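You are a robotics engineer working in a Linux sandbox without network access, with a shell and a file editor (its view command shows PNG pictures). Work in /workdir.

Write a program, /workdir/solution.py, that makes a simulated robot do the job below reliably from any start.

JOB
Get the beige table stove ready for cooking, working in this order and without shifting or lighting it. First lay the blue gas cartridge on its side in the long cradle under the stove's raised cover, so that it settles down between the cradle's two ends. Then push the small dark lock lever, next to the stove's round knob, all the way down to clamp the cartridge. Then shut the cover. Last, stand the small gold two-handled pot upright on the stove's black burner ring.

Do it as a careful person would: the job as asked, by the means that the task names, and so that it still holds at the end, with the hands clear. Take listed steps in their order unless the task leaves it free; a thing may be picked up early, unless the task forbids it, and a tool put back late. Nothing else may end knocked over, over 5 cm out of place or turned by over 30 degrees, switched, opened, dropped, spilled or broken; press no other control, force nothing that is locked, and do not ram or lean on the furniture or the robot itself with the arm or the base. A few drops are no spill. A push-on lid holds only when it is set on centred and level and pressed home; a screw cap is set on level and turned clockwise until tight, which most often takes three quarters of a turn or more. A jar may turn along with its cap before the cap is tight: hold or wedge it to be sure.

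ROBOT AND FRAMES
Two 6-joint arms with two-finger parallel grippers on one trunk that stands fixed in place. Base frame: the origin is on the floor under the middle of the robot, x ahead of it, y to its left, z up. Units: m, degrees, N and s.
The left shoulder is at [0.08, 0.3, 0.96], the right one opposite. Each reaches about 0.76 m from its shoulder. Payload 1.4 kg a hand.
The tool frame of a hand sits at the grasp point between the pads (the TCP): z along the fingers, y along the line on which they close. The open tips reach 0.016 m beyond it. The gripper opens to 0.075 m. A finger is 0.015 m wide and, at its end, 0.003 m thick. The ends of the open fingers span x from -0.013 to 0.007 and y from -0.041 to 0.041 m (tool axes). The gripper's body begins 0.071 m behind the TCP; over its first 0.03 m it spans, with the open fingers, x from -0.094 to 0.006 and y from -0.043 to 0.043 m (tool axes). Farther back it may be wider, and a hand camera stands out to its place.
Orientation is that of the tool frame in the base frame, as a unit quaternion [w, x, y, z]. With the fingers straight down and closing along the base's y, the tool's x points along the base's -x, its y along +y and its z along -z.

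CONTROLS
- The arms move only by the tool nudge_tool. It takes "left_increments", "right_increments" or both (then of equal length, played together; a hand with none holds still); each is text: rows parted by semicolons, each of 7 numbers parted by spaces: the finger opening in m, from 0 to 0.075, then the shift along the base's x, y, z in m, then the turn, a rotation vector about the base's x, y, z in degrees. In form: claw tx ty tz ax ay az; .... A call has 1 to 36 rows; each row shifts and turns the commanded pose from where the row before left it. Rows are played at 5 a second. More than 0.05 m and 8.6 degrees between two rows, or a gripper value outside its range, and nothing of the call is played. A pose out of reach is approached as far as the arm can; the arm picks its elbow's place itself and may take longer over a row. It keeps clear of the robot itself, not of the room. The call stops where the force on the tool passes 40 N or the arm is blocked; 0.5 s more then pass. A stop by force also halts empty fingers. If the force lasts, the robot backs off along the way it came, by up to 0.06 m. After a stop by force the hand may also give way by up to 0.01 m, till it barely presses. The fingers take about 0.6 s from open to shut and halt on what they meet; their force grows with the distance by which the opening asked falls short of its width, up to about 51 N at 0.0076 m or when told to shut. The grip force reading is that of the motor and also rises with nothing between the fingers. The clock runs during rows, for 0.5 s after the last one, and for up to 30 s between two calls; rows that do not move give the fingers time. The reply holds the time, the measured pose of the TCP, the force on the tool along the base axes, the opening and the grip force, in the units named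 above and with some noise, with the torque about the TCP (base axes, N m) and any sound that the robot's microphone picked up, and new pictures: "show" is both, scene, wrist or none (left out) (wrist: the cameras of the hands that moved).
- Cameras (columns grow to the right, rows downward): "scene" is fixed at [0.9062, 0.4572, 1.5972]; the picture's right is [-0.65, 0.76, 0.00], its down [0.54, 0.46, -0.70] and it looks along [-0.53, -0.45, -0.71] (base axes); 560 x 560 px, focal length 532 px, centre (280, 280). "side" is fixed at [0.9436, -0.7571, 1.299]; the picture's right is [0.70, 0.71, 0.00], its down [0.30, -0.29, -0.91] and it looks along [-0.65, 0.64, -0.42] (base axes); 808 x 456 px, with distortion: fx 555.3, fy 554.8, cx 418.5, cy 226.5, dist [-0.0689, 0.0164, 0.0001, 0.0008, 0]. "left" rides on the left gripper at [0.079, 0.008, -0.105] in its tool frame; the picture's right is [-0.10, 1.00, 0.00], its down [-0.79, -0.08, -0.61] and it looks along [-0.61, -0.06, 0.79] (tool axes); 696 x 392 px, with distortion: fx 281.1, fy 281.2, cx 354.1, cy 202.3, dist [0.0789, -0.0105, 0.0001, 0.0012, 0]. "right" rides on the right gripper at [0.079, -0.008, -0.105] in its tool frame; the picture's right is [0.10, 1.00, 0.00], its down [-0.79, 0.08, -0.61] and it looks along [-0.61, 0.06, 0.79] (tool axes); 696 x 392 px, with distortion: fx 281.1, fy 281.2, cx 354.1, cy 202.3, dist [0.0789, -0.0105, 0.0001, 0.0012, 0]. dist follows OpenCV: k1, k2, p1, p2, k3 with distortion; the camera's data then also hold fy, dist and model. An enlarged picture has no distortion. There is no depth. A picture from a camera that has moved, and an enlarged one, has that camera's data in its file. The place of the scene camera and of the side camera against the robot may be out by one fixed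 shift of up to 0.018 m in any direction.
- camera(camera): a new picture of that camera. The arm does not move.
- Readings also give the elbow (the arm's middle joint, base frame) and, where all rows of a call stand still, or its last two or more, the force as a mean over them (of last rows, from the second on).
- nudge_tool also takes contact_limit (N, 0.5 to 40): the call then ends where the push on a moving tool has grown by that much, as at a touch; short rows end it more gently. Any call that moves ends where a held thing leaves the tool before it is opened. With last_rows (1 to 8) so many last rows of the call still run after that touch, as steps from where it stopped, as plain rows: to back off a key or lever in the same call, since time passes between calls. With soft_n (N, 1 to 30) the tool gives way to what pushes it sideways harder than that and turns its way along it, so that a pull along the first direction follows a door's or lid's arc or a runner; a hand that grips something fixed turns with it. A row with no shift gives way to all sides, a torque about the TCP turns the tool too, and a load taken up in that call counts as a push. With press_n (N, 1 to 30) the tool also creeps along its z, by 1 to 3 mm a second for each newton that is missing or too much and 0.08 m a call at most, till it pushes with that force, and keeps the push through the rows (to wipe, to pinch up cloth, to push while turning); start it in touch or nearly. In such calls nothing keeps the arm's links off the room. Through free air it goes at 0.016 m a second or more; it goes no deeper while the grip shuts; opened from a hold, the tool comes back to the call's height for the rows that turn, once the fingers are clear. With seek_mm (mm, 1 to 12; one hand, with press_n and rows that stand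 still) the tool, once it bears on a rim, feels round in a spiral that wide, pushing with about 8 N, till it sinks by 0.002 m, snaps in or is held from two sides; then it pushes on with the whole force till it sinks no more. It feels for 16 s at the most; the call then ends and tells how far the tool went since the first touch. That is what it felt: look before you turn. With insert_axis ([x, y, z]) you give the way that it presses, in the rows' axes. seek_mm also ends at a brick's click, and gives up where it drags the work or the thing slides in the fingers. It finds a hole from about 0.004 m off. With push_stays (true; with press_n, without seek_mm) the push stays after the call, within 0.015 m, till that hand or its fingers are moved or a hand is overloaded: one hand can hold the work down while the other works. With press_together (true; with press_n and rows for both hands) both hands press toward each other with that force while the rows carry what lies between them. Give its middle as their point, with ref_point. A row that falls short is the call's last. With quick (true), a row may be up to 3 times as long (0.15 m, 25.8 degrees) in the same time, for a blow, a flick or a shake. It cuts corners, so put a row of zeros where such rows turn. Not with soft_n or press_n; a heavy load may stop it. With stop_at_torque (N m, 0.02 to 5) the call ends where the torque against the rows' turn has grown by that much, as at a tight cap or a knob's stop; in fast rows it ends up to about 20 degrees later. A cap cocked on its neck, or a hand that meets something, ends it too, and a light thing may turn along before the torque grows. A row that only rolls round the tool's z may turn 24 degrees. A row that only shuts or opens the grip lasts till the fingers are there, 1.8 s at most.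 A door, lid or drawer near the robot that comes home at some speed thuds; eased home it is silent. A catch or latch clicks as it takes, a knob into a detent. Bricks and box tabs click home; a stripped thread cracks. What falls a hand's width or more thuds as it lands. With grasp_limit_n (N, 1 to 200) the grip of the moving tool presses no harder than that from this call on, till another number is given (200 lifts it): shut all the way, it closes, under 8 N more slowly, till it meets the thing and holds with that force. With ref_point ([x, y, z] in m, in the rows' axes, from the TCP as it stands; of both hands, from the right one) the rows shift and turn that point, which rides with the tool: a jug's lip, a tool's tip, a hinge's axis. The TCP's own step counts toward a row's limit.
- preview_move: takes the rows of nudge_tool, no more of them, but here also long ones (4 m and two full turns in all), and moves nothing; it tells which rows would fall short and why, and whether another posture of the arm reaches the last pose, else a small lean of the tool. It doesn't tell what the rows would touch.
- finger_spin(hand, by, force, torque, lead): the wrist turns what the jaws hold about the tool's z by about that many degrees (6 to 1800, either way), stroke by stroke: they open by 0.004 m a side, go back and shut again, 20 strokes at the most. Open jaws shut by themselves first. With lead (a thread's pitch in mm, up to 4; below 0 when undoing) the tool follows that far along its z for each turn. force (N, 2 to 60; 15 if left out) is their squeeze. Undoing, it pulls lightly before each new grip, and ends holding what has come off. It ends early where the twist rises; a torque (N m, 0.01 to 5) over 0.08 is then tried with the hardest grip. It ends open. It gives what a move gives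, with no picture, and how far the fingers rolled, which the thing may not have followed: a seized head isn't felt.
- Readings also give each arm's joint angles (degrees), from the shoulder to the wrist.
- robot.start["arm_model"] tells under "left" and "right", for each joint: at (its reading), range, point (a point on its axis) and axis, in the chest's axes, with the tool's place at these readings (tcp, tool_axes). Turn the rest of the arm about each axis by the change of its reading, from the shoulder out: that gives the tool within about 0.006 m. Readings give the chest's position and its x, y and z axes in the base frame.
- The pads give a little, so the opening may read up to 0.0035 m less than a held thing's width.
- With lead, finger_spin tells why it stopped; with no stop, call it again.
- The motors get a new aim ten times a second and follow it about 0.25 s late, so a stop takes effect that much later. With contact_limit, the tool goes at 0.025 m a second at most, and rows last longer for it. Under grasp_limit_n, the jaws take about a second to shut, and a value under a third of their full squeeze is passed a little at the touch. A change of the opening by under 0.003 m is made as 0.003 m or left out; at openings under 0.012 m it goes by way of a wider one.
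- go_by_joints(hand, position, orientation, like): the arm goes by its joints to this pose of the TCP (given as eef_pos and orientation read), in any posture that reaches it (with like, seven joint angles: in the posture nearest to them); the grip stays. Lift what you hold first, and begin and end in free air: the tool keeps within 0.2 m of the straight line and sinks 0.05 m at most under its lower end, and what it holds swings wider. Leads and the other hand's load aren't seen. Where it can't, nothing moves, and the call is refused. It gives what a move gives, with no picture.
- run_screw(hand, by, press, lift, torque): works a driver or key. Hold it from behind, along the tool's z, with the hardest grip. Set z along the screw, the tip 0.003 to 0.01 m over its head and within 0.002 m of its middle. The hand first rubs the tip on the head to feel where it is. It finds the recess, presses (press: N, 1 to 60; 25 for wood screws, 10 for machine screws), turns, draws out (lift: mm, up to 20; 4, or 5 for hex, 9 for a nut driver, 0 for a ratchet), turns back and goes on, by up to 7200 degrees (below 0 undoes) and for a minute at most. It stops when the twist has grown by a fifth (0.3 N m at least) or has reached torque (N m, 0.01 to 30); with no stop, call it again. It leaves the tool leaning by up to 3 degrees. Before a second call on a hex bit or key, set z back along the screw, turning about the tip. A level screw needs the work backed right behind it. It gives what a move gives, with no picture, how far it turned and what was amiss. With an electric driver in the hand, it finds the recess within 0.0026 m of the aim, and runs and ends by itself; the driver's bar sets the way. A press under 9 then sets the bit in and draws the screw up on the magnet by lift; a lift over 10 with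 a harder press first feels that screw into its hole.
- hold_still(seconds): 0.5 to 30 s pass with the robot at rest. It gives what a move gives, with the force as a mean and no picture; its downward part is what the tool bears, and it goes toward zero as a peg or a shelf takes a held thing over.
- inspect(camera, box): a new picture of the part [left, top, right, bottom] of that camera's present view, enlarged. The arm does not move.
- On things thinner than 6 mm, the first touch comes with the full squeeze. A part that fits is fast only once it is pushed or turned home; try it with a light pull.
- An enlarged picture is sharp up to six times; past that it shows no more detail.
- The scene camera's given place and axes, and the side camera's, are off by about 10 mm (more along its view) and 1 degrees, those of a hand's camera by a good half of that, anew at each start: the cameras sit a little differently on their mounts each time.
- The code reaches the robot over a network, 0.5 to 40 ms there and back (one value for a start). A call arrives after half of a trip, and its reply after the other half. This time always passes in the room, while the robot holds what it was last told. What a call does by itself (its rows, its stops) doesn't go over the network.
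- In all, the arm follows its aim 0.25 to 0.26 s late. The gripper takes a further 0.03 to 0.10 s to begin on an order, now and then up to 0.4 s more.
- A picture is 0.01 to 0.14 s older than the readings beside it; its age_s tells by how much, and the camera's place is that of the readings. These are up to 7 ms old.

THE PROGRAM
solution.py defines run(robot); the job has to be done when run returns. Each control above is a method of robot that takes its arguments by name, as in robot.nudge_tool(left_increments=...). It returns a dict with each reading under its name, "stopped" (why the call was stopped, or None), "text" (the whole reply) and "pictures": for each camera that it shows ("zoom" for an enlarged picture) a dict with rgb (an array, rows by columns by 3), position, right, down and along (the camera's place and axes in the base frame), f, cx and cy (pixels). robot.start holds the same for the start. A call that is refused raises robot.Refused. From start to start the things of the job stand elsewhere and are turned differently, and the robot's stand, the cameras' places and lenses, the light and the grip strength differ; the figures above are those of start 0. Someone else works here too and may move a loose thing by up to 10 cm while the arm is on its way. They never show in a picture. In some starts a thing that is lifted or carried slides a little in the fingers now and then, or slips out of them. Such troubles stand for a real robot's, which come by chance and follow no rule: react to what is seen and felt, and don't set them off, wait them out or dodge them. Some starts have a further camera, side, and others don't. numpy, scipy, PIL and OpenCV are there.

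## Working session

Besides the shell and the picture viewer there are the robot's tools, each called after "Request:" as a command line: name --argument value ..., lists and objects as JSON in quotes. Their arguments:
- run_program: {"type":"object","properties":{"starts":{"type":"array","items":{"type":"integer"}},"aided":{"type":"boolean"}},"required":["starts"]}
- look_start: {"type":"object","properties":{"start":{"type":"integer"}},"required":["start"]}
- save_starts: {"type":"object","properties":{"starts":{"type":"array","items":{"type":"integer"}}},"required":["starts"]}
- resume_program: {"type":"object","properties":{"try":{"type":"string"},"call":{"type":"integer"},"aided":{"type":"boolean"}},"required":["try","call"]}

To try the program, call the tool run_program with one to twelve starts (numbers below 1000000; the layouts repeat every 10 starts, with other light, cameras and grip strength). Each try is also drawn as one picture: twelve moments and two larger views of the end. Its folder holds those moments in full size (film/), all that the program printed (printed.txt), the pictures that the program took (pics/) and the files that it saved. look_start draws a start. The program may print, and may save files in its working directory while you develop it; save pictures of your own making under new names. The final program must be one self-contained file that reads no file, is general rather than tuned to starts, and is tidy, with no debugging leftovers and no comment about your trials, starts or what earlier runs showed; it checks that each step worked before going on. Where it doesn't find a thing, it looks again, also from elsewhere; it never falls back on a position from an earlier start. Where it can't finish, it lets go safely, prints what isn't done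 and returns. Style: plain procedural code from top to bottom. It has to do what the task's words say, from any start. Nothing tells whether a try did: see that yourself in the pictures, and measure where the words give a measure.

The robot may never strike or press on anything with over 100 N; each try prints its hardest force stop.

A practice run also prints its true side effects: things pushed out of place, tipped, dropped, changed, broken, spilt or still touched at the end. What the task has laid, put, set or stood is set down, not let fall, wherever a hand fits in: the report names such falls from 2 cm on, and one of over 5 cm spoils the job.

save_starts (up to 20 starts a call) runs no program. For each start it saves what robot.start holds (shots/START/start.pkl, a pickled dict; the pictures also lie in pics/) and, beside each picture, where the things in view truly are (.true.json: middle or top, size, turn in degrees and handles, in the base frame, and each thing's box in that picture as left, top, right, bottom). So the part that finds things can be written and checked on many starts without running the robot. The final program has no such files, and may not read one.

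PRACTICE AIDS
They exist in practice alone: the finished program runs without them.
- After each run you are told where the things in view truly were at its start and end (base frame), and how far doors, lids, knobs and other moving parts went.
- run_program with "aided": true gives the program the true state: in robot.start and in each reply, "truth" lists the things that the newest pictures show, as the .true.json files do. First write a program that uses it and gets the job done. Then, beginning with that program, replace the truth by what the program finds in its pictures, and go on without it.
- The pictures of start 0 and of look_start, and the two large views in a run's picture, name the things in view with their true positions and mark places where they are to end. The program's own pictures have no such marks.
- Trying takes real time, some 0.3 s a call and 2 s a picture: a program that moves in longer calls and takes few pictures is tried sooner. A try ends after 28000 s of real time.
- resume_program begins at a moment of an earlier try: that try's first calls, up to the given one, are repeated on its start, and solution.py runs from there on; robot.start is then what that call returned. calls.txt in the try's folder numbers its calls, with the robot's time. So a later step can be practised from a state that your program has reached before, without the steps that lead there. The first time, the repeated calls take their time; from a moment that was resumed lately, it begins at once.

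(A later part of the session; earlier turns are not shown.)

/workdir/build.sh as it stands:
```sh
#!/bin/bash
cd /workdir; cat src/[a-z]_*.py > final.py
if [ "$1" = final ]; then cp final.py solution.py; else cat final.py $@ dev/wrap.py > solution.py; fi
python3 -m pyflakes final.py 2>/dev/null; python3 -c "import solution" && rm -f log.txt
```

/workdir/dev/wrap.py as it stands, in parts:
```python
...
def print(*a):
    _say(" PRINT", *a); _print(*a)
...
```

View /workdir/runs/033_start80/film.png

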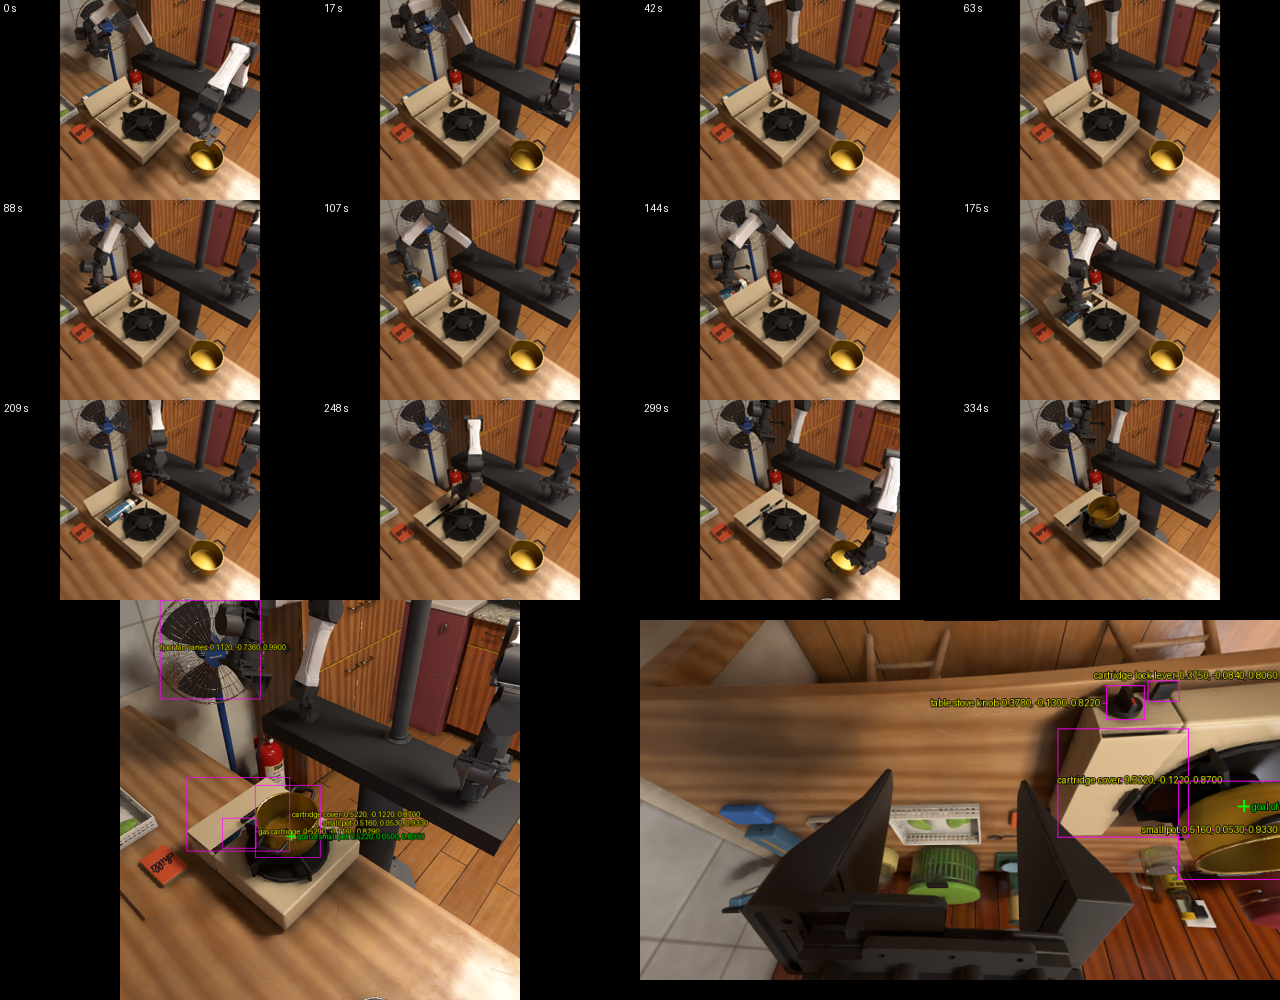

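```bash
cd /workdir && rm -f v.png && python3 - <<'EOF'
import glob,cv2,numpy as np
t=[]
for s in range(80,90):
    f=sorted(glob.glob(f'runs/033_start{s}/pics/*_right.png'))[-4]
    im=cv2.imread(f)[0:250,230:480].copy()
    cv2.putText(im,str(s),(5,240),0,0.7,(0,255,0),2); t.append(im)
cv2.imwrite('v.png',np.vstack([np.hstack(t[:5]),np.hstack(t[5:])]))
EOF
sed -n 96,118p runs/033_start80/calls.txt | tr '\n' ';'
```

```text
96 179.8 s nudge_tool;97 187.1 s nudge_tool;98 188.6 s nudge_tool;99 189.3 s nudge_tool;100 192.7 s nudge_tool;101 193.4 s nudge_tool;102 194.1 s nudge_tool;103 197.4 s nudge_tool;104 199.1 s nudge_tool;105 200.8 s nudge_tool;106 202.5 s nudge_tool;107 204.2 s nudge_tool;108 205.4 s nudge_tool;109 206.8 s nudge_tool;110 208.5 s nudge_tool;111 209.2 s nudge_tool;112 215.9 s nudge_tool;113 216.6 s nudge_tool;114 221.6 s nudge_tool;115 223.1 s nudge_tool;116 223.8 s nudge_tool;117 226.8 s nudge_tool;118 227.5 s nudge_tool;
```

View /workdir/v.png

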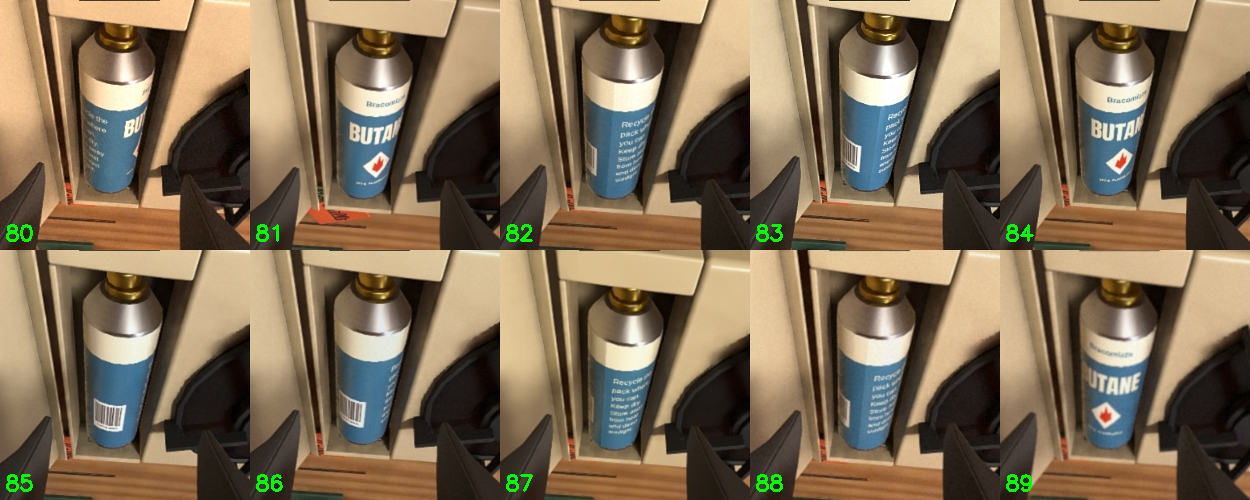

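```bash
cd /workdir && cp solution.py final_033.py && grep -h -o "passed its limit at [0-9]* N" runs/*/log.txt | sort | uniq -c; cat > solution.py <<'EOF'
def run(robot):
    def show(r):
        print(r["time"], r["right_eef_pos"], r["right_wrist_force"], r["right_finger_force"], r["stopped"])
    show(robot.start)
    for i in range(2):
        r = robot.nudge_tool(right_increments=";".join(["0.0000 0 0 -0.00067 0 0 0"] * 6))
        show(r)
        if r["stopped"]: print(r["text"]); break
    r = robot.nudge_tool(right_increments="0 0 0 0.02 0 0 0;0 0 0 0.02 0 0 0")
EOF
```

```text
      3 passed its limit at 40 N
```

Request:
resume_program --try "033_start80" --call 107

```text
start 80: the program ran to its end; ended at 206 s after 2 calls; force stops 1, the hardest at 40 N; side effects: none; picture: runs/034_start80/film.png
truly, at the start (base frame, m): gas cartridge middle [0.541, -0.336, 0.813], turned 86.0 degrees; cartridge bay top [0.533, -0.115, 0.796], turned -90.0 degrees; cartridge lock lever middle [0.375, -0.084, 0.834], slid to 0.0 (shut 0.0, open 0.028); cartridge cover middle [0.522, -0.203, 0.891], turned to 115.0 degrees (shut 0.0, open 115.0); small pot middle [0.465, 0.363, 0.818], turned -13.0 degrees; table stove ring top [0.522, 0.05, 0.895], turned -90.0 degrees; floor fan vanes middle [0.112, -0.736, 0.99], turned to 0.0 degrees (shut 0.0, open 180.0); table stove middle [0.522, 0.002, 0.837], turned -90.0 degrees; steel rice bowl middle [0.695, 0.435, 0.808], turned -90.0 degrees; rice measure middle [0.69, 0.57, 0.815], turned -90.0 degrees; table stove gas inlet middle [0.426, -0.115, 0.829], slid to -0.0 (shut 0.0, open 0.009); table stove knob middle [0.378, -0.13, 0.822], turned to 0.0 degrees (shut 0.0, open 150.0)
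truly, at the end (base frame, m): gas cartridge middle [0.52, -0.116, 0.829], turned 90.0 degrees; cartridge lock lever middle [0.375, -0.084, 0.806], slid to 0.0279 (shut 0.0, open 0.028); cartridge cover middle [0.522, -0.203, 0.891], turned to 115.0 degrees (shut 0.0, open 115.0); small pot middle [0.465, 0.363, 0.818], turned -13.0 degrees; table stove ring top [0.522, 0.05, 0.895], turned -90.0 degrees; table stove knob middle [0.378, -0.13, 0.822], turned to 0.0 degrees (shut 0.0, open 150.0); table stove gas inlet middle [0.422, -0.115, 0.829], slid to 0.0038 (shut 0.0, open 0.009); table stove middle [0.522, 0.003, 0.837], turned -90.0 degrees; cartridge clamp plate middle [0.616, -0.115, 0.825], slid to 0.0279 (shut 0.0, open 0.028); chilli pouch middle [0.73, -0.19, 0.79], turned 0.0 degrees; kelp pouch middle [0.73, -0.19, 0.783], turned 0.0 degrees
truly, parts that move: cartridge lock lever slides from 0 (shut) to 28 (open) mm: 0 at the start, 0 to 27.9 on the way, 27.9 at the end; cartridge cover turns from 0 (shut) to 115 (open) degrees: 115 at the start, 115 to 115 on the way, 115 at the end; floor fan vanes turns from 0 (shut) to 180 (open) degrees: 0 at the start, 0 to 0 on the way, 0 at the end; table stove gas inlet slides from 0 (shut) to 9 (open) mm: -0 at the start, -0 to 3.8 on the way, 3.8 at the end; table stove knob turns from 0 (shut) to 150 (open) degrees: 0 at the start, 0 to 0 on the way, 0 at the end; cartridge clamp plate slides from 0 (shut) to 28 (open) mm: 0 at the start, 0 to 27.9 on the way, 27.9 at the end
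204.2 [0.3679, -0.0812, 0.8264] [-2.5, -0.3, 8.8] 38.5 None
205.4 [0.37, -0.0806, 0.8262] [-0.4, 0.9, 0.0] 0.0 stopped in row 4 (right hand): the force on the tool passed its limit at 40 N (the readings are from after the stop); the commanded pose is now the measured one
time: 205.4
left_eef_pos: [0.2672, 0.3368, 1.0394]
left_orientation: [0.174, -0.087, 0.981, 0.014]
left_wrist_force: [0.2, -0.5, -0.5]
left_wrist_torque: [-0.01, 0.04, -0.01]
left_gripper_width: 0.0751
left_finger_force: 0.1
left_joint angles: [-10.2, -20.5, 0.0, 107.5, 72.9, 89.8, -0.1]
left_elbow: [-0.0108, 0.2872, 1.207]
right_eef_pos: [0.37, -0.0806, 0.8262]
right_orientation: [0.146, -0.687, 0.699, -0.133]
right_wrist_force: [-0.4, 0.9, 0.0]
right_wrist_torque: [-0.04, -0.07, 0.0]
right_gripper_width: 0.0
right_finger_force: 0.0
right_joint angles: [46.6, 25.3, 0.0, 114.1, 24.0, 105.7, -44.8]
right_elbow: [0.151, -0.203, 1.199]
right joints allow a turn about the tool's z of: [170.0, -70.0]
chest position: [-0.0, 0.0001, 0.96]
chest axes: [[1.0, 0.0, 0.0], [0.0, 1.0, 0.0], [0.0, 0.0, 1.0]]
stops so far: 1, the hardest at 40 N
stopped in row 4 (right hand): the force on the tool passed its limit at 40 N (the readings are from after the stop); the commanded pose is now the measured one
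```

```bash
cd /workdir && cp final_033.py solution.py && cmp solution.py runs/033_start80/solution.py && cmp solution.py final.py && rm final_033.py
```

```text
(no output)
```

Request:
run_program --starts '[1230,4561,7892,10113,22334,35795,48016,51237,64458,77679]'

```text
start 1230: the program ran to its end; ended at 309 s after 160 calls; force stops 0; side effects: none; picture: runs/035_start1230/film.png
truly, at the start (base frame, m): gas cartridge middle [0.541, -0.336, 0.813], turned 86.0 degrees; cartridge bay top [0.533, -0.115, 0.796], turned -90.0 degrees; cartridge lock lever middle [0.375, -0.084, 0.834], slid to 0.0 (shut 0.0, open 0.028); cartridge cover middle [0.522, -0.203, 0.891], turned to 115.0 degrees (shut 0.0, open 115.0); small pot middle [0.465, 0.363, 0.818], turned -13.0 degrees; table stove ring top [0.522, 0.05, 0.895], turned -90.0 degrees; floor fan vanes middle [0.112, -0.736, 0.99], turned to 0.0 degrees (shut 0.0, open 180.0); table stove middle [0.522, 0.002, 0.837], turned -90.0 degrees; steel rice bowl middle [0.695, 0.435, 0.808], turned -90.0 degrees; rice measure middle [0.69, 0.57, 0.815], turned -90.0 degrees; table stove gas inlet middle [0.426, -0.115, 0.829], slid to -0.0 (shut 0.0, open 0.009); table stove knob middle [0.378, -0.13, 0.822], turned to 0.0 degrees (shut 0.0, open 150.0); rice cooker cook key middle [0.797, 0.48, 0.842], slid to -0.0 (shut 0.0, open 0.002)
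truly, at the end (base frame, m): gas cartridge middle [0.52, -0.118, 0.829], turned -90.0 degrees; cartridge bay top [0.533, -0.115, 0.796], turned -90.0 degrees; cartridge lock lever middle [0.375, -0.084, 0.806], slid to 0.0277 (shut 0.0, open 0.028); cartridge cover middle [0.522, -0.122, 0.87], turned to -0.0 degrees (shut 0.0, open 115.0); small pot middle [0.518, 0.053, 0.933], turned 21.0 degrees; table stove ring top [0.522, 0.05, 0.895], turned -90.0 degrees; table stove knob middle [0.378, -0.13, 0.822], turned to 0.0 degrees (shut 0.0, open 150.0); table stove gas inlet middle [0.422, -0.115, 0.829], slid to 0.0037 (shut 0.0, open 0.009); floor fan vanes middle [0.112, -0.736, 0.99], turned to 0.0 degrees (shut 0.0, open 180.0); table stove middle [0.522, 0.002, 0.837], turned -90.0 degrees
truly, parts that move: cartridge lock lever slides from 0 (shut) to 28 (open) mm: 0 at the start, 0 to 28 on the way, 27.7 at the end; cartridge cover turns from 0 (shut) to 115 (open) degrees: 115 at the start, -0 to 115 on the way, -0 at the end; floor fan vanes turns from 0 (shut) to 180 (open) degrees: 0 at the start, 0 to 0 on the way, 0 at the end; table stove gas inlet slides from 0 (shut) to 9 (open) mm: -0 at the start, -0 to 3.9 on the way, 3.7 at the end; table stove knob turns from 0 (shut) to 150 (open) degrees: 0 at the start, 0 to 0 on the way, 0 at the end; rice cooker cook key slides from 0 (shut) to 2 (open) mm: -0 at the start, -0 to -0 on the way, -0 at the end; cartridge clamp plate slides from 0 (shut) to 28 (open) mm: 0 at the start, 0 to 28 on the way, 27.7 at the end
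The stove is ready for cooking.

start 4561: the program ran to its end; ended at 257 s after 130 calls; force stops 0; side effects: none; picture: runs/035_start4561/film.png
truly, at the start (base frame, m): gas cartridge middle [0.452, -0.247, 0.813], turned -101.0 degrees; cartridge bay top [0.433, -0.065, 0.796], turned -90.0 degrees; cartridge lock lever middle [0.275, -0.034, 0.834], slid to 0.0 (shut 0.0, open 0.028); cartridge cover middle [0.422, -0.153, 0.891], turned to 115.0 degrees (shut 0.0, open 115.0); small pot middle [0.396, 0.389, 0.818], turned -15.0 degrees; table stove ring top [0.422, 0.1, 0.895], turned -90.0 degrees; table stove middle [0.422, 0.052, 0.837], turned -90.0 degrees; table stove gas inlet middle [0.326, -0.065, 0.829], slid to -0.0 (shut 0.0, open 0.009); lettuce leaf middle [0.64, -0.33, 0.79], turned -10.0 degrees; table stove knob middle [0.278, -0.08, 0.822], turned to 0.0 degrees (shut 0.0, open 150.0); basket middle [0.64, -0.385, 0.8], turned -90.0 degrees; steel rice bowl middle [0.595, 0.485, 0.808], turned -90.0 degrees; cartridge clamp plate middle [0.544, -0.065, 0.825], slid to 0.0 (shut 0.0, open 0.028); lettuce leaf middle [0.641, -0.435, 0.787], turned -10.0 degrees; chilli pouch middle [0.63, -0.14, 0.79], turned 0.0 degrees; kelp pouch middle [0.63, -0.14, 0.783], turned 0.0 degrees
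truly, at the end (base frame, m): gas cartridge middle [0.421, -0.063, 0.829], turned -90.0 degrees; cartridge bay top [0.433, -0.065, 0.796], turned -90.0 degrees; cartridge lock lever middle [0.275, -0.034, 0.806], slid to 0.0277 (shut 0.0, open 0.028); cartridge cover middle [0.422, -0.072, 0.87], turned to -0.0 degrees (shut 0.0, open 115.0); small pot middle [0.418, 0.102, 0.933], turned -5.0 degrees; table stove ring top [0.422, 0.1, 0.895], turned -90.0 degrees; table stove knob middle [0.279, -0.08, 0.822], turned to 0.0 degrees (shut 0.0, open 150.0); table stove gas inlet middle [0.322, -0.065, 0.829], slid to 0.0037 (shut 0.0, open 0.009); table stove middle [0.422, 0.052, 0.837], turned -90.0 degrees; cartridge clamp plate middle [0.516, -0.065, 0.825], slid to 0.0277 (shut 0.0, open 0.028); steel rice bowl middle [0.595, 0.485, 0.808], turned -90.0 degrees; lettuce leaf middle [0.64, -0.33, 0.79], turned -10.0 degrees; basket middle [0.64, -0.385, 0.8], turned -90.0 degrees; lettuce leaf middle [0.641, -0.435, 0.787], turned -10.0 degrees
truly, parts that move: cartridge lock lever slides from 0 (shut) to 28 (open) mm: 0 at the start, 0 to 28 on the way, 27.7 at the end; cartridge cover turns from 0 (shut) to 115 (open) degrees: 115 at the start, -0 to 115 on the way, -0 at the end; table stove gas inlet slides from 0 (shut) to 9 (open) mm: -0 at the start, -0 to 3.9 on the way, 3.7 at the end; table stove knob turns from 0 (shut) to 150 (open) degrees: 0 at the start, 0 to 0 on the way, 0 at the end; cartridge clamp plate slides from 0 (shut) to 28 (open) mm: 0 at the start, 0 to 28 on the way, 27.7 at the end; rice cooker cook key slides from 0 (shut) to 2 (open) mm: -0 at the start, -0 to -0 on the way, -0 at the end; rice cooker lid turns from 0 (shut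) to 100 (open) degrees: -0 at the start, -0 to -0 on the way, -0 at the end
The stove is ready for cooking.

start 7892: the program ran to its end; ended at 301 s after 162 calls; force stops 0; side effects: none; picture: runs/035_start7892/film.png
truly, at the start (base frame, m): gas cartridge middle [0.5, -0.33, 0.813], turned 125.0 degrees; cartridge bay top [0.483, -0.115, 0.796], turned -90.0 degrees; cartridge lock lever middle [0.325, -0.084, 0.834], slid to 0.0 (shut 0.0, open 0.028); cartridge cover middle [0.472, -0.203, 0.891], turned to 115.0 degrees (shut 0.0, open 115.0); small pot middle [0.449, 0.32, 0.818], turned -116.0 degrees; table stove ring top [0.472, 0.05, 0.895], turned -90.0 degrees; table stove middle [0.472, 0.002, 0.837], turned -90.0 degrees; steel rice bowl middle [0.645, 0.435, 0.808], turned -90.0 degrees; rice measure middle [0.64, 0.57, 0.815], turned -90.0 degrees; egg middle [0.696, -0.634, 0.803], turned -4.0 degrees; lettuce leaf middle [0.691, -0.485, 0.787], turned -10.0 degrees; table stove gas inlet middle [0.376, -0.115, 0.829], slid to -0.0 (shut 0.0, open 0.009); egg middle [0.696, -0.684, 0.803], turned -4.0 degrees; egg tray middle [0.69, -0.69, 0.791], turned -90.0 degrees; basket middle [0.69, -0.435, 0.8], turned -90.0 degrees; table stove knob middle [0.328, -0.13, 0.822], turned to 0.0 degrees (shut 0.0, open 150.0)
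truly, at the end (base frame, m): gas cartridge middle [0.471, -0.117, 0.829], turned -90.0 degrees; cartridge bay top [0.483, -0.115, 0.796], turned -90.0 degrees; cartridge lock lever middle [0.325, -0.084, 0.806], slid to 0.0277 (shut 0.0, open 0.028); cartridge cover middle [0.472, -0.122, 0.87], turned to -0.0 degrees (shut 0.0, open 115.0); small pot middle [0.468, 0.052, 0.933], turned -155.0 degrees; table stove ring top [0.472, 0.05, 0.895], turned -90.0 degrees; table stove knob middle [0.329, -0.13, 0.822], turned to 0.0 degrees (shut 0.0, open 150.0); table stove gas inlet middle [0.372, -0.115, 0.829], slid to 0.0037 (shut 0.0, open 0.009); table stove middle [0.472, 0.002, 0.837], turned -90.0 degrees; cartridge clamp plate middle [0.566, -0.115, 0.825], slid to 0.0277 (shut 0.0, open 0.028)
truly, parts that move: cartridge lock lever slides from 0 (shut) to 28 (open) mm: 0 at the start, 0 to 28 on the way, 27.7 at the end; cartridge cover turns from 0 (shut) to 115 (open) degrees: 115 at the start, -0 to 115 on the way, -0 at the end; table stove gas inlet slides from 0 (shut) to 9 (open) mm: -0 at the start, -0 to 3.9 on the way, 3.7 at the end; table stove knob turns from 0 (shut) to 150 (open) degrees: 0 at the start, 0 to 0 on the way, 0 at the end; cartridge clamp plate slides from 0 (shut) to 28 (open) mm: 0 at the start, 0 to 28 on the way, 27.7 at the end; rice cooker cook key slides from 0 (shut) to 2 (open) mm: -0 at the start, -0 to -0 on the way, -0 at the end
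The stove is ready for cooking.

start 10113: the program ran to its end; ended at 432 s after 223 calls; force stops 0; side effects: none; picture: runs/035_start10113/film.png
truly, at the start (base frame, m): gas cartridge middle [0.525, -0.275, 0.813], turned -48.0 degrees; cartridge bay top [0.533, -0.115, 0.796], turned -90.0 degrees; cartridge lock lever middle [0.375, -0.084, 0.834], slid to 0.0 (shut 0.0, open 0.028); cartridge cover middle [0.522, -0.203, 0.891], turned to 115.0 degrees (shut 0.0, open 115.0); small pot middle [0.489, 0.442, 0.818], turned 159.0 degrees; table stove ring top [0.522, 0.05, 0.895], turned -90.0 degrees; table stove knob middle [0.378, -0.13, 0.822], turned to 0.0 degrees (shut 0.0, open 150.0); table stove gas inlet middle [0.426, -0.115, 0.829], slid to -0.0 (shut 0.0, open 0.009); table stove middle [0.522, 0.002, 0.837], turned -90.0 degrees; cartridge clamp plate middle [0.644, -0.115, 0.825], slid to 0.0 (shut 0.0, open 0.028); steel rice bowl middle [0.695, 0.435, 0.808], turned -90.0 degrees; lettuce leaf middle [0.74, -0.38, 0.79], turned -10.0 degrees; chilli pouch middle [0.73, -0.19, 0.79], turned 0.0 degrees; kelp pouch middle [0.73, -0.19, 0.783], turned 0.0 degrees; basket middle [0.74, -0.435, 0.8], turned -90.0 degrees; lettuce leaf middle [0.741, -0.485, 0.787], turned -10.0 degrees
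truly, at the end (base frame, m): gas cartridge middle [0.52, -0.116, 0.829], turned -90.0 degrees; cartridge bay top [0.533, -0.115, 0.796], turned -90.0 degrees; cartridge lock lever middle [0.375, -0.084, 0.806], slid to 0.0277 (shut 0.0, open 0.028); cartridge cover middle [0.522, -0.122, 0.87], turned to -0.0 degrees (shut 0.0, open 115.0); small pot middle [0.517, 0.059, 0.933], turned 115.0 degrees; table stove ring top [0.522, 0.05, 0.895], turned -90.0 degrees; table stove knob middle [0.379, -0.13, 0.822], turned to 0.0 degrees (shut 0.0, open 150.0); table stove gas inlet middle [0.422, -0.115, 0.829], slid to 0.0037 (shut 0.0, open 0.009); floor fan vanes middle [0.112, -0.736, 0.99], turned to 0.0 degrees (shut 0.0, open 180.0)
truly, parts that move: cartridge lock lever slides from 0 (shut) to 28 (open) mm: 0 at the start, 0 to 28 on the way, 27.7 at the end; cartridge cover turns from 0 (shut) to 115 (open) degrees: 115 at the start, -0 to 115 on the way, -0 at the end; table stove knob turns from 0 (shut) to 150 (open) degrees: 0 at the start, 0 to 0 on the way, 0 at the end; table stove gas inlet slides from 0 (shut) to 9 (open) mm: -0 at the start, -0 to 3.9 on the way, 3.7 at the end; cartridge clamp plate slides from 0 (shut) to 28 (open) mm: 0 at the start, 0 to 28 on the way, 27.7 at the end; floor fan vanes turns from 0 (shut) to 180 (open) degrees: 0 at the start, 0 to 0 on the way, 0 at the end; rice cooker cook key slides from 0 (shut) to 2 (open) mm: -0 at the start, -0 to -0 on the way, -0 at the end; rice cooker lid turns from 0 (shut) to 100 (open) degrees: -0 at the start, -0 to -0 on the way, -0 at the end
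Trouble: the cartridge has moved.
Trouble: the cartridge has moved.
Trouble: the pot has moved.
The stove is ready for cooking.

start 22334: the program ran to its end; ended at 316 s after 170 calls; force stops 0; side effects: none; picture: runs/035_start22334/film.png
truly, at the start (base frame, m): gas cartridge middle [0.559, -0.223, 0.813], turned 49.0 degrees; cartridge bay top [0.533, -0.065, 0.796], turned -90.0 degrees; cartridge lock lever middle [0.375, -0.034, 0.834], slid to 0.0 (shut 0.0, open 0.028); cartridge cover middle [0.522, -0.153, 0.891], turned to 115.0 degrees (shut 0.0, open 115.0); small pot middle [0.516, 0.417, 0.818], turned -3.0 degrees; table stove ring top [0.522, 0.1, 0.895], turned -90.0 degrees; table stove knob middle [0.378, -0.08, 0.822], turned to 0.0 degrees (shut 0.0, open 150.0); table stove gas inlet middle [0.426, -0.065, 0.829], slid to -0.0 (shut 0.0, open 0.009); table stove middle [0.522, 0.052, 0.837], turned -90.0 degrees; cartridge clamp plate middle [0.644, -0.065, 0.825], slid to 0.0 (shut 0.0, open 0.028); lettuce leaf middle [0.74, -0.33, 0.79], turned -10.0 degrees; steel rice bowl middle [0.695, 0.485, 0.808], turned -90.0 degrees; basket middle [0.74, -0.385, 0.8], turned -90.0 degrees; lettuce leaf middle [0.741, -0.435, 0.787], turned -10.0 degrees; chilli pouch middle [0.73, -0.14, 0.79], turned 0.0 degrees; kelp pouch middle [0.73, -0.14, 0.783], turned 0.0 degrees
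truly, at the end (base frame, m): gas cartridge middle [0.521, -0.066, 0.829], turned -90.0 degrees; cartridge bay top [0.533, -0.065, 0.796], turned -90.0 degrees; cartridge lock lever middle [0.375, -0.034, 0.806], slid to 0.0277 (shut 0.0, open 0.028); cartridge cover middle [0.522, -0.072, 0.87], turned to -0.0 degrees (shut 0.0, open 115.0); small pot middle [0.519, 0.104, 0.933], turned 0.0 degrees; table stove ring top [0.522, 0.1, 0.895], turned -90.0 degrees; table stove knob middle [0.379, -0.08, 0.822], turned to 0.0 degrees (shut 0.0, open 150.0); table stove gas inlet middle [0.422, -0.065, 0.829], slid to 0.0037 (shut 0.0, open 0.009); table stove middle [0.522, 0.052, 0.837], turned -90.0 degrees
truly, parts that move: cartridge lock lever slides from 0 (shut) to 28 (open) mm: 0 at the start, 0 to 28 on the way, 27.7 at the end; cartridge cover turns from 0 (shut) to 115 (open) degrees: 115 at the start, -0 to 115 on the way, -0 at the end; table stove knob turns from 0 (shut) to 150 (open) degrees: 0 at the start, 0 to 0 on the way, 0 at the end; table stove gas inlet slides from 0 (shut) to 9 (open) mm: -0 at the start, -0 to 3.9 on the way, 3.7 at the end; cartridge clamp plate slides from 0 (shut) to 28 (open) mm: 0 at the start, 0 to 28 on the way, 27.7 at the end; rice cooker cook key slides from 0 (shut) to 2 (open) mm: -0 at the start, -0 to -0 on the way, -0 at the end; rice cooker lid turns from 0 (shut) to 100 (open) degrees: -0 at the start, -0 to -0 on the way, -0 at the end
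The stove is ready for cooking.

start 35795: the program ran to its end; ended at 287 s after 142 calls; force stops 0; side effects: none; picture: runs/035_start35795/film.png
truly, at the start (base frame, m): gas cartridge middle [0.503, -0.29, 0.813], turned -130.0 degrees; cartridge bay top [0.533, -0.115, 0.796], turned -90.0 degrees; cartridge lock lever middle [0.375, -0.084, 0.834], slid to 0.0 (shut 0.0, open 0.028); cartridge cover middle [0.522, -0.203, 0.891], turned to 115.0 degrees (shut 0.0, open 115.0); small pot middle [0.459, 0.349, 0.818], turned 163.0 degrees; table stove ring top [0.522, 0.05, 0.895], turned -90.0 degrees; floor fan vanes middle [0.112, -0.736, 0.99], turned to 0.0 degrees (shut 0.0, open 180.0); table stove middle [0.522, 0.002, 0.837], turned -90.0 degrees; steel rice bowl middle [0.695, 0.435, 0.808], turned -90.0 degrees; rice measure middle [0.69, 0.57, 0.815], turned -90.0 degrees; table stove gas inlet middle [0.426, -0.115, 0.829], slid to -0.0 (shut 0.0, open 0.009); table stove knob middle [0.378, -0.13, 0.822], turned to 0.0 degrees (shut 0.0, open 150.0)
truly, at the end (base frame, m): gas cartridge middle [0.52, -0.112, 0.829], turned -90.0 degrees; cartridge lock lever middle [0.375, -0.084, 0.806], slid to 0.0277 (shut 0.0, open 0.028); cartridge cover middle [0.522, -0.122, 0.87], turned to -0.0 degrees (shut 0.0, open 115.0); small pot middle [0.518, 0.052, 0.933], turned -162.0 degrees; table stove ring top [0.522, 0.05, 0.895], turned -90.0 degrees; table stove knob middle [0.378, -0.13, 0.822], turned to 0.0 degrees (shut 0.0, open 150.0); table stove gas inlet middle [0.422, -0.115, 0.829], slid to 0.0037 (shut 0.0, open 0.009); floor fan vanes middle [0.112, -0.736, 0.99], turned to 0.0 degrees (shut 0.0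, open 180.0)
truly, parts that move: cartridge lock lever slides from 0 (shut) to 28 (open) mm: 0 at the start, 0 to 28 on the way, 27.7 at the end; cartridge cover turns from 0 (shut) to 115 (open) degrees: 115 at the start, -0 to 115 on the way, -0 at the end; floor fan vanes turns from 0 (shut) to 180 (open) degrees: 0 at the start, 0 to 0 on the way, 0 at the end; table stove gas inlet slides from 0 (shut) to 9 (open) mm: -0 at the start, -0 to 3.9 on the way, 3.7 at the end; table stove knob turns from 0 (shut) to 150 (open) degrees: 0 at the start, 0 to 0 on the way, 0 at the end; cartridge clamp plate slides from 0 (shut) to 28 (open) mm: 0 at the start, 0 to 28 on the way, 27.7 at the end; rice cooker cook key slides from 0 (shut) to 2 (open) mm: -0 at the start, -0 to -0 on the way, -0 at the end
Trouble: the cartridge has moved.
The stove is ready for cooking.

start 48016: the program ran to its end; ended at 290 s after 148 calls; force stops 0; side effects: none; picture: runs/035_start48016/film.png
truly, at the start (base frame, m): gas cartridge middle [0.492, -0.264, 0.813], turned -102.0 degrees; cartridge bay top [0.483, -0.115, 0.796], turned -90.0 degrees; cartridge lock lever middle [0.325, -0.084, 0.834], slid to 0.0 (shut 0.0, open 0.028); cartridge cover middle [0.472, -0.203, 0.891], turned to 115.0 degrees (shut 0.0, open 115.0); small pot middle [0.44, 0.447, 0.818], turned 81.0 degrees; table stove ring top [0.472, 0.05, 0.895], turned -90.0 degrees; table stove knob middle [0.328, -0.13, 0.822], turned to 0.0 degrees (shut 0.0, open 150.0); table stove gas inlet middle [0.376, -0.115, 0.829], slid to -0.0 (shut 0.0, open 0.009); cartridge clamp plate middle [0.594, -0.115, 0.825], slid to 0.0 (shut 0.0, open 0.028); table stove middle [0.472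, 0.002, 0.837], turned -90.0 degrees; steel rice bowl middle [0.645, 0.435, 0.808], turned -90.0 degrees; lettuce leaf middle [0.69, -0.38, 0.79], turned -10.0 degrees; chilli pouch middle [0.68, -0.19, 0.79], turned 0.0 degrees; kelp pouch middle [0.68, -0.19, 0.783], turned 0.0 degrees; basket middle [0.69, -0.435, 0.8], turned -90.0 degrees; rice measure middle [0.64, 0.57, 0.815], turned -90.0 degrees
truly, at the end (base frame, m): gas cartridge middle [0.471, -0.115, 0.829], turned -90.0 degrees; cartridge lock lever middle [0.325, -0.084, 0.806], slid to 0.0277 (shut 0.0, open 0.028); cartridge cover middle [0.472, -0.122, 0.87], turned to -0.0 degrees (shut 0.0, open 115.0); small pot middle [0.47, 0.05, 0.933], turned 28.0 degrees; table stove ring top [0.472, 0.05, 0.895], turned -90.0 degrees; table stove knob middle [0.329, -0.13, 0.822], turned to 0.0 degrees (shut 0.0, open 150.0); table stove gas inlet middle [0.372, -0.115, 0.829], slid to 0.0037 (shut 0.0, open 0.009); table stove middle [0.472, 0.002, 0.837], turned -90.0 degrees
truly, parts that move: cartridge lock lever slides from 0 (shut) to 28 (open) mm: 0 at the start, 0 to 28 on the way, 27.7 at the end; cartridge cover turns from 0 (shut) to 115 (open) degrees: 115 at the start, -0 to 115 on the way, -0 at the end; table stove knob turns from 0 (shut) to 150 (open) degrees: 0 at the start, 0 to 0 on the way, 0 at the end; table stove gas inlet slides from 0 (shut) to 9 (open) mm: -0 at the start, -0 to 3.9 on the way, 3.7 at the end; cartridge clamp plate slides from 0 (shut) to 28 (open) mm: 0 at the start, 0 to 28 on the way, 27.7 at the end; rice cooker cook key slides from 0 (shut) to 2 (open) mm: -0 at the start, -0 to -0 on the way, -0 at the end
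The stove is ready for cooking.

start 51237: the program ran to its end; ended at 347 s after 172 calls; force stops 0; side effects: none; picture: runs/035_start51237/film.png
truly, at the start (base frame, m): gas cartridge middle [0.471, -0.29, 0.813], turned 125.0 degrees; cartridge bay top [0.483, -0.115, 0.796], turned -90.0 degrees; cartridge lock lever middle [0.325, -0.084, 0.834], slid to 0.0 (shut 0.0, open 0.028); cartridge cover middle [0.472, -0.203, 0.891], turned to 115.0 degrees (shut 0.0, open 115.0); small pot middle [0.384, 0.359, 0.818], turned 91.0 degrees; table stove ring top [0.472, 0.05, 0.895], turned -90.0 degrees; table stove knob middle [0.328, -0.13, 0.822], turned to 0.0 degrees (shut 0.0, open 150.0); table stove gas inlet middle [0.376, -0.115, 0.829], slid to -0.0 (shut 0.0, open 0.009); cartridge clamp plate middle [0.594, -0.115, 0.825], slid to 0.0 (shut 0.0, open 0.028); table stove middle [0.472, 0.002, 0.837], turned -90.0 degrees; steel rice bowl middle [0.645, 0.435, 0.808], turned -90.0 degrees; lettuce leaf middle [0.69, -0.38, 0.79], turned -10.0 degrees; chilli pouch middle [0.68, -0.19, 0.79], turned 0.0 degrees; kelp pouch middle [0.68, -0.19, 0.783], turned 0.0 degrees; basket middle [0.69, -0.435, 0.8], turned -90.0 degrees; rice measure middle [0.64, 0.57, 0.815], turned -90.0 degrees
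truly, at the end (base frame, m): gas cartridge middle [0.47, -0.114, 0.829], turned -90.0 degrees; cartridge lock lever middle [0.325, -0.084, 0.806], slid to 0.0277 (shut 0.0, open 0.028); cartridge cover middle [0.472, -0.122, 0.87], turned to -0.0 degrees (shut 0.0, open 115.0); small pot middle [0.467, 0.055, 0.933], turned 89.0 degrees; table stove ring top [0.472, 0.05, 0.895], turned -90.0 degrees; table stove knob middle [0.328, -0.13, 0.822], turned to 0.0 degrees (shut 0.0, open 150.0); table stove gas inlet middle [0.372, -0.115, 0.829], slid to 0.0037 (shut 0.0, open 0.009); table stove middle [0.472, 0.002, 0.837], turned -90.0 degrees; cartridge clamp plate middle [0.566, -0.115, 0.825], slid to 0.0277 (shut 0.0, open 0.028)
truly, parts that move: cartridge lock lever slides from 0 (shut) to 28 (open) mm: 0 at the start, 0 to 28 on the way, 27.7 at the end; cartridge cover turns from 0 (shut) to 115 (open) degrees: 115 at the start, -0 to 115 on the way, -0 at the end; table stove knob turns from 0 (shut) to 150 (open) degrees: 0 at the start, 0 to 0 on the way, 0 at the end; table stove gas inlet slides from 0 (shut) to 9 (open) mm: -0 at the start, -0 to 3.9 on the way, 3.7 at the end; cartridge clamp plate slides from 0 (shut) to 28 (open) mm: 0 at the start, 0 to 28 on the way, 27.7 at the end; floor fan vanes turns from 0 (shut) to 180 (open) degrees: 0 at the start, 0 to 0 on the way, 0 at the end; rice cooker cook key slides from 0 (shut) to 2 (open) mm: -0 at the start, -0 to -0 on the way, -0 at the end
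Trouble: the cartridge has moved.
The stove is ready for cooking.

start 64458: the program ran to its end; ended at 467 s after 225 calls; force stops 0; side effects: none; picture: runs/035_start64458/film.png
truly, at the start (base frame, m): gas cartridge middle [0.485, -0.345, 0.813], turned -174.0 degrees; cartridge bay top [0.483, -0.115, 0.796], turned -90.0 degrees; cartridge lock lever middle [0.325, -0.084, 0.834], slid to 0.0 (shut 0.0, open 0.028); cartridge cover middle [0.472, -0.203, 0.891], turned to 115.0 degrees (shut 0.0, open 115.0); small pot middle [0.394, 0.486, 0.818], turned -81.0 degrees; table stove ring top [0.472, 0.05, 0.895], turned -90.0 degrees; table stove middle [0.472, 0.002, 0.837], turned -90.0 degrees; steel rice bowl middle [0.645, 0.435, 0.808], turned -90.0 degrees; floor fan vanes middle [0.062, -0.736, 0.99], turned to 0.0 degrees (shut 0.0, open 180.0); rice measure middle [0.64, 0.57, 0.815], turned -90.0 degrees; rice cooker cook key middle [0.747, 0.48, 0.842], slid to -0.0 (shut 0.0, open 0.002); egg middle [0.696, -0.634, 0.803], turned -4.0 degrees; lettuce leaf middle [0.691, -0.485, 0.787], turned -10.0 degrees; table stove gas inlet middle [0.376, -0.115, 0.829], slid to -0.0 (shut 0.0, open 0.009); egg middle [0.696, -0.684, 0.803], turned -4.0 degrees; egg tray middle [0.69, -0.69, 0.791], turned -90.0 degrees
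truly, at the end (base frame, m): gas cartridge middle [0.47, -0.115, 0.829], turned -90.0 degrees; cartridge bay top [0.483, -0.115, 0.796], turned -90.0 degrees; cartridge lock lever middle [0.325, -0.084, 0.806], slid to 0.0277 (shut 0.0, open 0.028); cartridge cover middle [0.472, -0.122, 0.87], turned to -0.0 degrees (shut 0.0, open 115.0); small pot middle [0.468, 0.049, 0.933], turned -149.0 degrees; table stove ring top [0.472, 0.05, 0.895], turned -90.0 degrees; table stove knob middle [0.329, -0.13, 0.822], turned to 0.0 degrees (shut 0.0, open 150.0); table stove gas inlet middle [0.372, -0.115, 0.829], slid to 0.0037 (shut 0.0, open 0.009); floor fan vanes middle [0.062, -0.736, 0.99], turned to 0.0 degrees (shut 0.0, open 180.0); table stove middle [0.472, 0.003, 0.837], turned -90.0 degrees
truly, parts that move: cartridge lock lever slides from 0 (shut) to 28 (open) mm: 0 at the start, 0 to 28 on the way, 27.7 at the end; cartridge cover turns from 0 (shut) to 115 (open) degrees: 115 at the start, -0 to 115 on the way, -0 at the end; floor fan vanes turns from 0 (shut) to 180 (open) degrees: 0 at the start, 0 to 0 on the way, 0 at the end; rice cooker cook key slides from 0 (shut) to 2 (open) mm: -0 at the start, -0 to -0 on the way, -0 at the end; table stove gas inlet slides from 0 (shut) to 9 (open) mm: -0 at the start, -0 to 3.9 on the way, 3.7 at the end; table stove knob turns from 0 (shut) to 150 (open) degrees: 0 at the start, 0 to 0 on the way, 0 at the end; cartridge clamp plate slides from 0 (shut) to 28 (open) mm: 0 at the start, 0 to 28 on the way, 27.7 at the end
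Trouble: the pot has moved.
Trouble: the pot doesn't stand on the ring.
Trouble: the pot has moved.
Trouble: the pot has moved.
The stove is ready for cooking.

start 77679: the program ran to its end; ended at 258 s after 132 calls; force stops 0; side effects: none; picture: runs/035_start77679/film.png
truly, at the start (base frame, m): gas cartridge middle [0.434, -0.301, 0.813], turned -136.0 degrees; cartridge bay top [0.483, -0.115, 0.796], turned -90.0 degrees; cartridge lock lever middle [0.325, -0.084, 0.834], slid to 0.0 (shut 0.0, open 0.028); cartridge cover middle [0.472, -0.203, 0.891], turned to 115.0 degrees (shut 0.0, open 115.0); small pot middle [0.415, 0.331, 0.818], turned -147.0 degrees; table stove ring top [0.472, 0.05, 0.895], turned -90.0 degrees; table stove knob middle [0.328, -0.13, 0.822], turned to 0.0 degrees (shut 0.0, open 150.0); table stove gas inlet middle [0.376, -0.115, 0.829], slid to -0.0 (shut 0.0, open 0.009); cartridge clamp plate middle [0.594, -0.115, 0.825], slid to 0.0 (shut 0.0, open 0.028); table stove middle [0.472, 0.002, 0.837], turned -90.0 degrees; steel rice bowl middle [0.645, 0.435, 0.808], turned -90.0 degrees; lettuce leaf middle [0.69, -0.38, 0.79], turned -10.0 degrees; chilli pouch middle [0.68, -0.19, 0.79], turned 0.0 degrees; kelp pouch middle [0.68, -0.19, 0.783], turned 0.0 degrees; basket middle [0.69, -0.435, 0.8], turned -90.0 degrees; rice measure middle [0.64, 0.57, 0.815], turned -90.0 degrees
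truly, at the end (base frame, m): gas cartridge middle [0.47, -0.114, 0.829], turned -90.0 degrees; cartridge lock lever middle [0.325, -0.084, 0.806], slid to 0.0277 (shut 0.0, open 0.028); cartridge cover middle [0.472, -0.122, 0.87], turned to -0.0 degrees (shut 0.0, open 115.0); small pot middle [0.471, 0.049, 0.933], turned -160.0 degrees; table stove ring top [0.472, 0.05, 0.895], turned -90.0 degrees; table stove knob middle [0.328, -0.13, 0.822], turned to 0.0 degrees (shut 0.0, open 150.0); table stove gas inlet middle [0.372, -0.115, 0.829], slid to 0.0037 (shut 0.0, open 0.009); cartridge clamp plate middle [0.566, -0.115, 0.825], slid to 0.0277 (shut 0.0, open 0.028); table stove middle [0.472, 0.002, 0.837], turned -90.0 degrees
truly, parts that move: cartridge lock lever slides from 0 (shut) to 28 (open) mm: 0 at the start, 0 to 28 on the way, 27.7 at the end; cartridge cover turns from 0 (shut) to 115 (open) degrees: 115 at the start, -0 to 115 on the way, -0 at the end; table stove knob turns from 0 (shut) to 150 (open) degrees: 0 at the start, 0 to 0 on the way, 0 at the end; table stove gas inlet slides from 0 (shut) to 9 (open) mm: -0 at the start, -0 to 3.9 on the way, 3.7 at the end; cartridge clamp plate slides from 0 (shut) to 28 (open) mm: 0 at the start, 0 to 28 on the way, 27.7 at the end; floor fan vanes turns from 0 (shut) to 180 (open) degrees: 0 at the start, 0 to 0 on the way, 0 at the end; rice cooker cook key slides from 0 (shut) to 2 (open) mm: -0 at the start, -0 to -0 on the way, -0 at the end
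The stove is ready for cooking.
```

```bash
cd /workdir && rm -f v.png && python3 - <<'EOF'
import glob,cv2,numpy as np,os
fs=sorted(glob.glob('runs/035_start64458/pics/*_left.png'))[3:]
print(len(fs))
t=[]
for f in fs:
    im=cv2.resize(cv2.imread(f),(278,157),interpolation=cv2.INTER_AREA)
    cv2.putText(im,os.path.basename(f)[:3],(3,150),0,0.5,(0,255,0),1); t.append(im)
while len(t)%5: t.append(0*t[0])
cv2.imwrite('v.png',np.vstack([np.hstack(t[i:i+5]) for i in range(0,len(t),5)]))
EOF
```

```text
26
```

View /workdir/v.png

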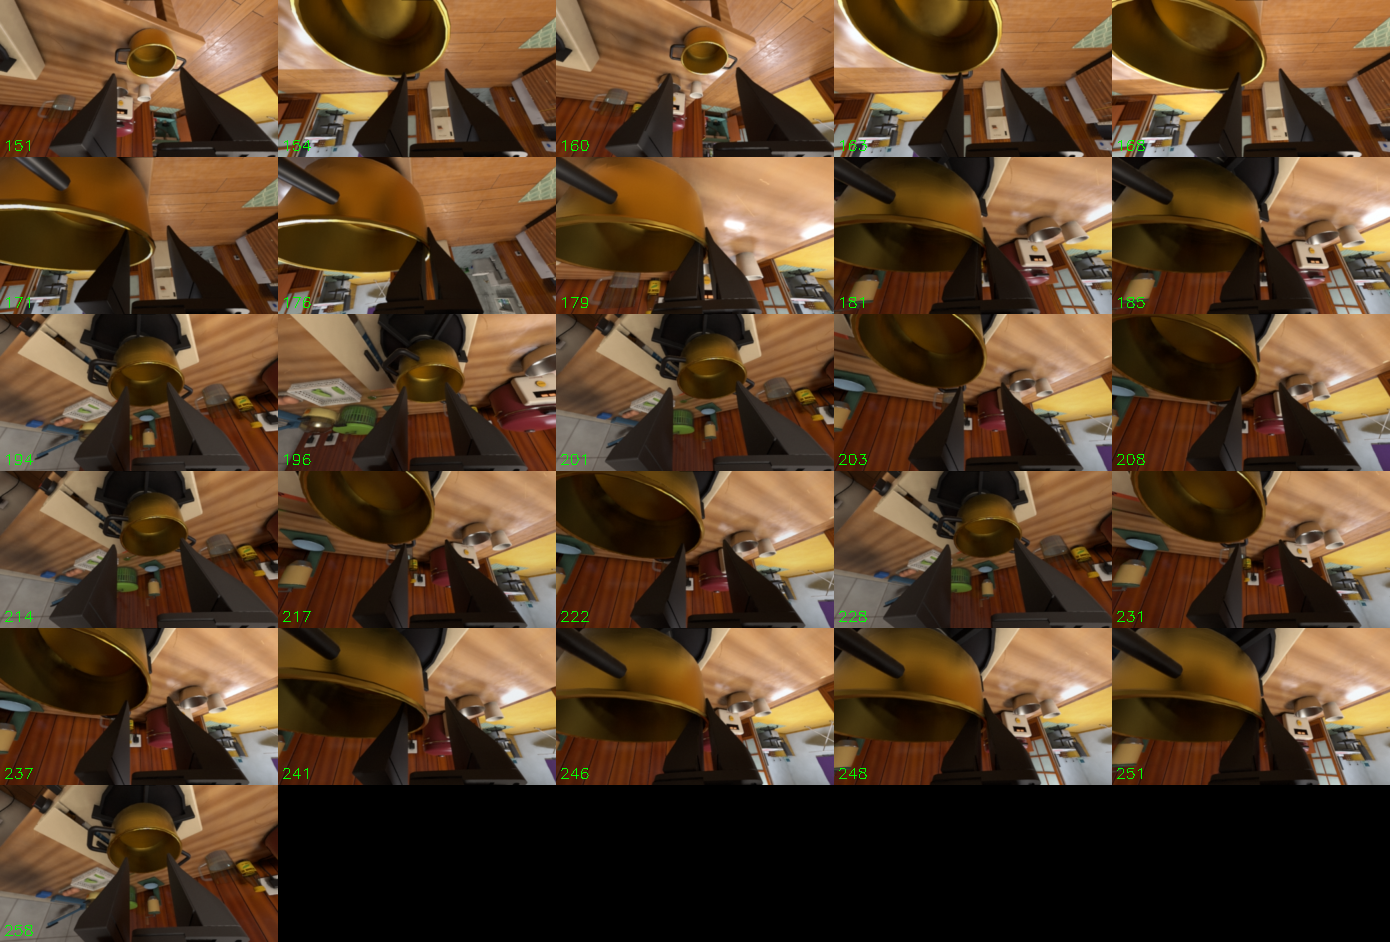

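```bash
cd /workdir && ./build.sh
```

```text
(no output)
```

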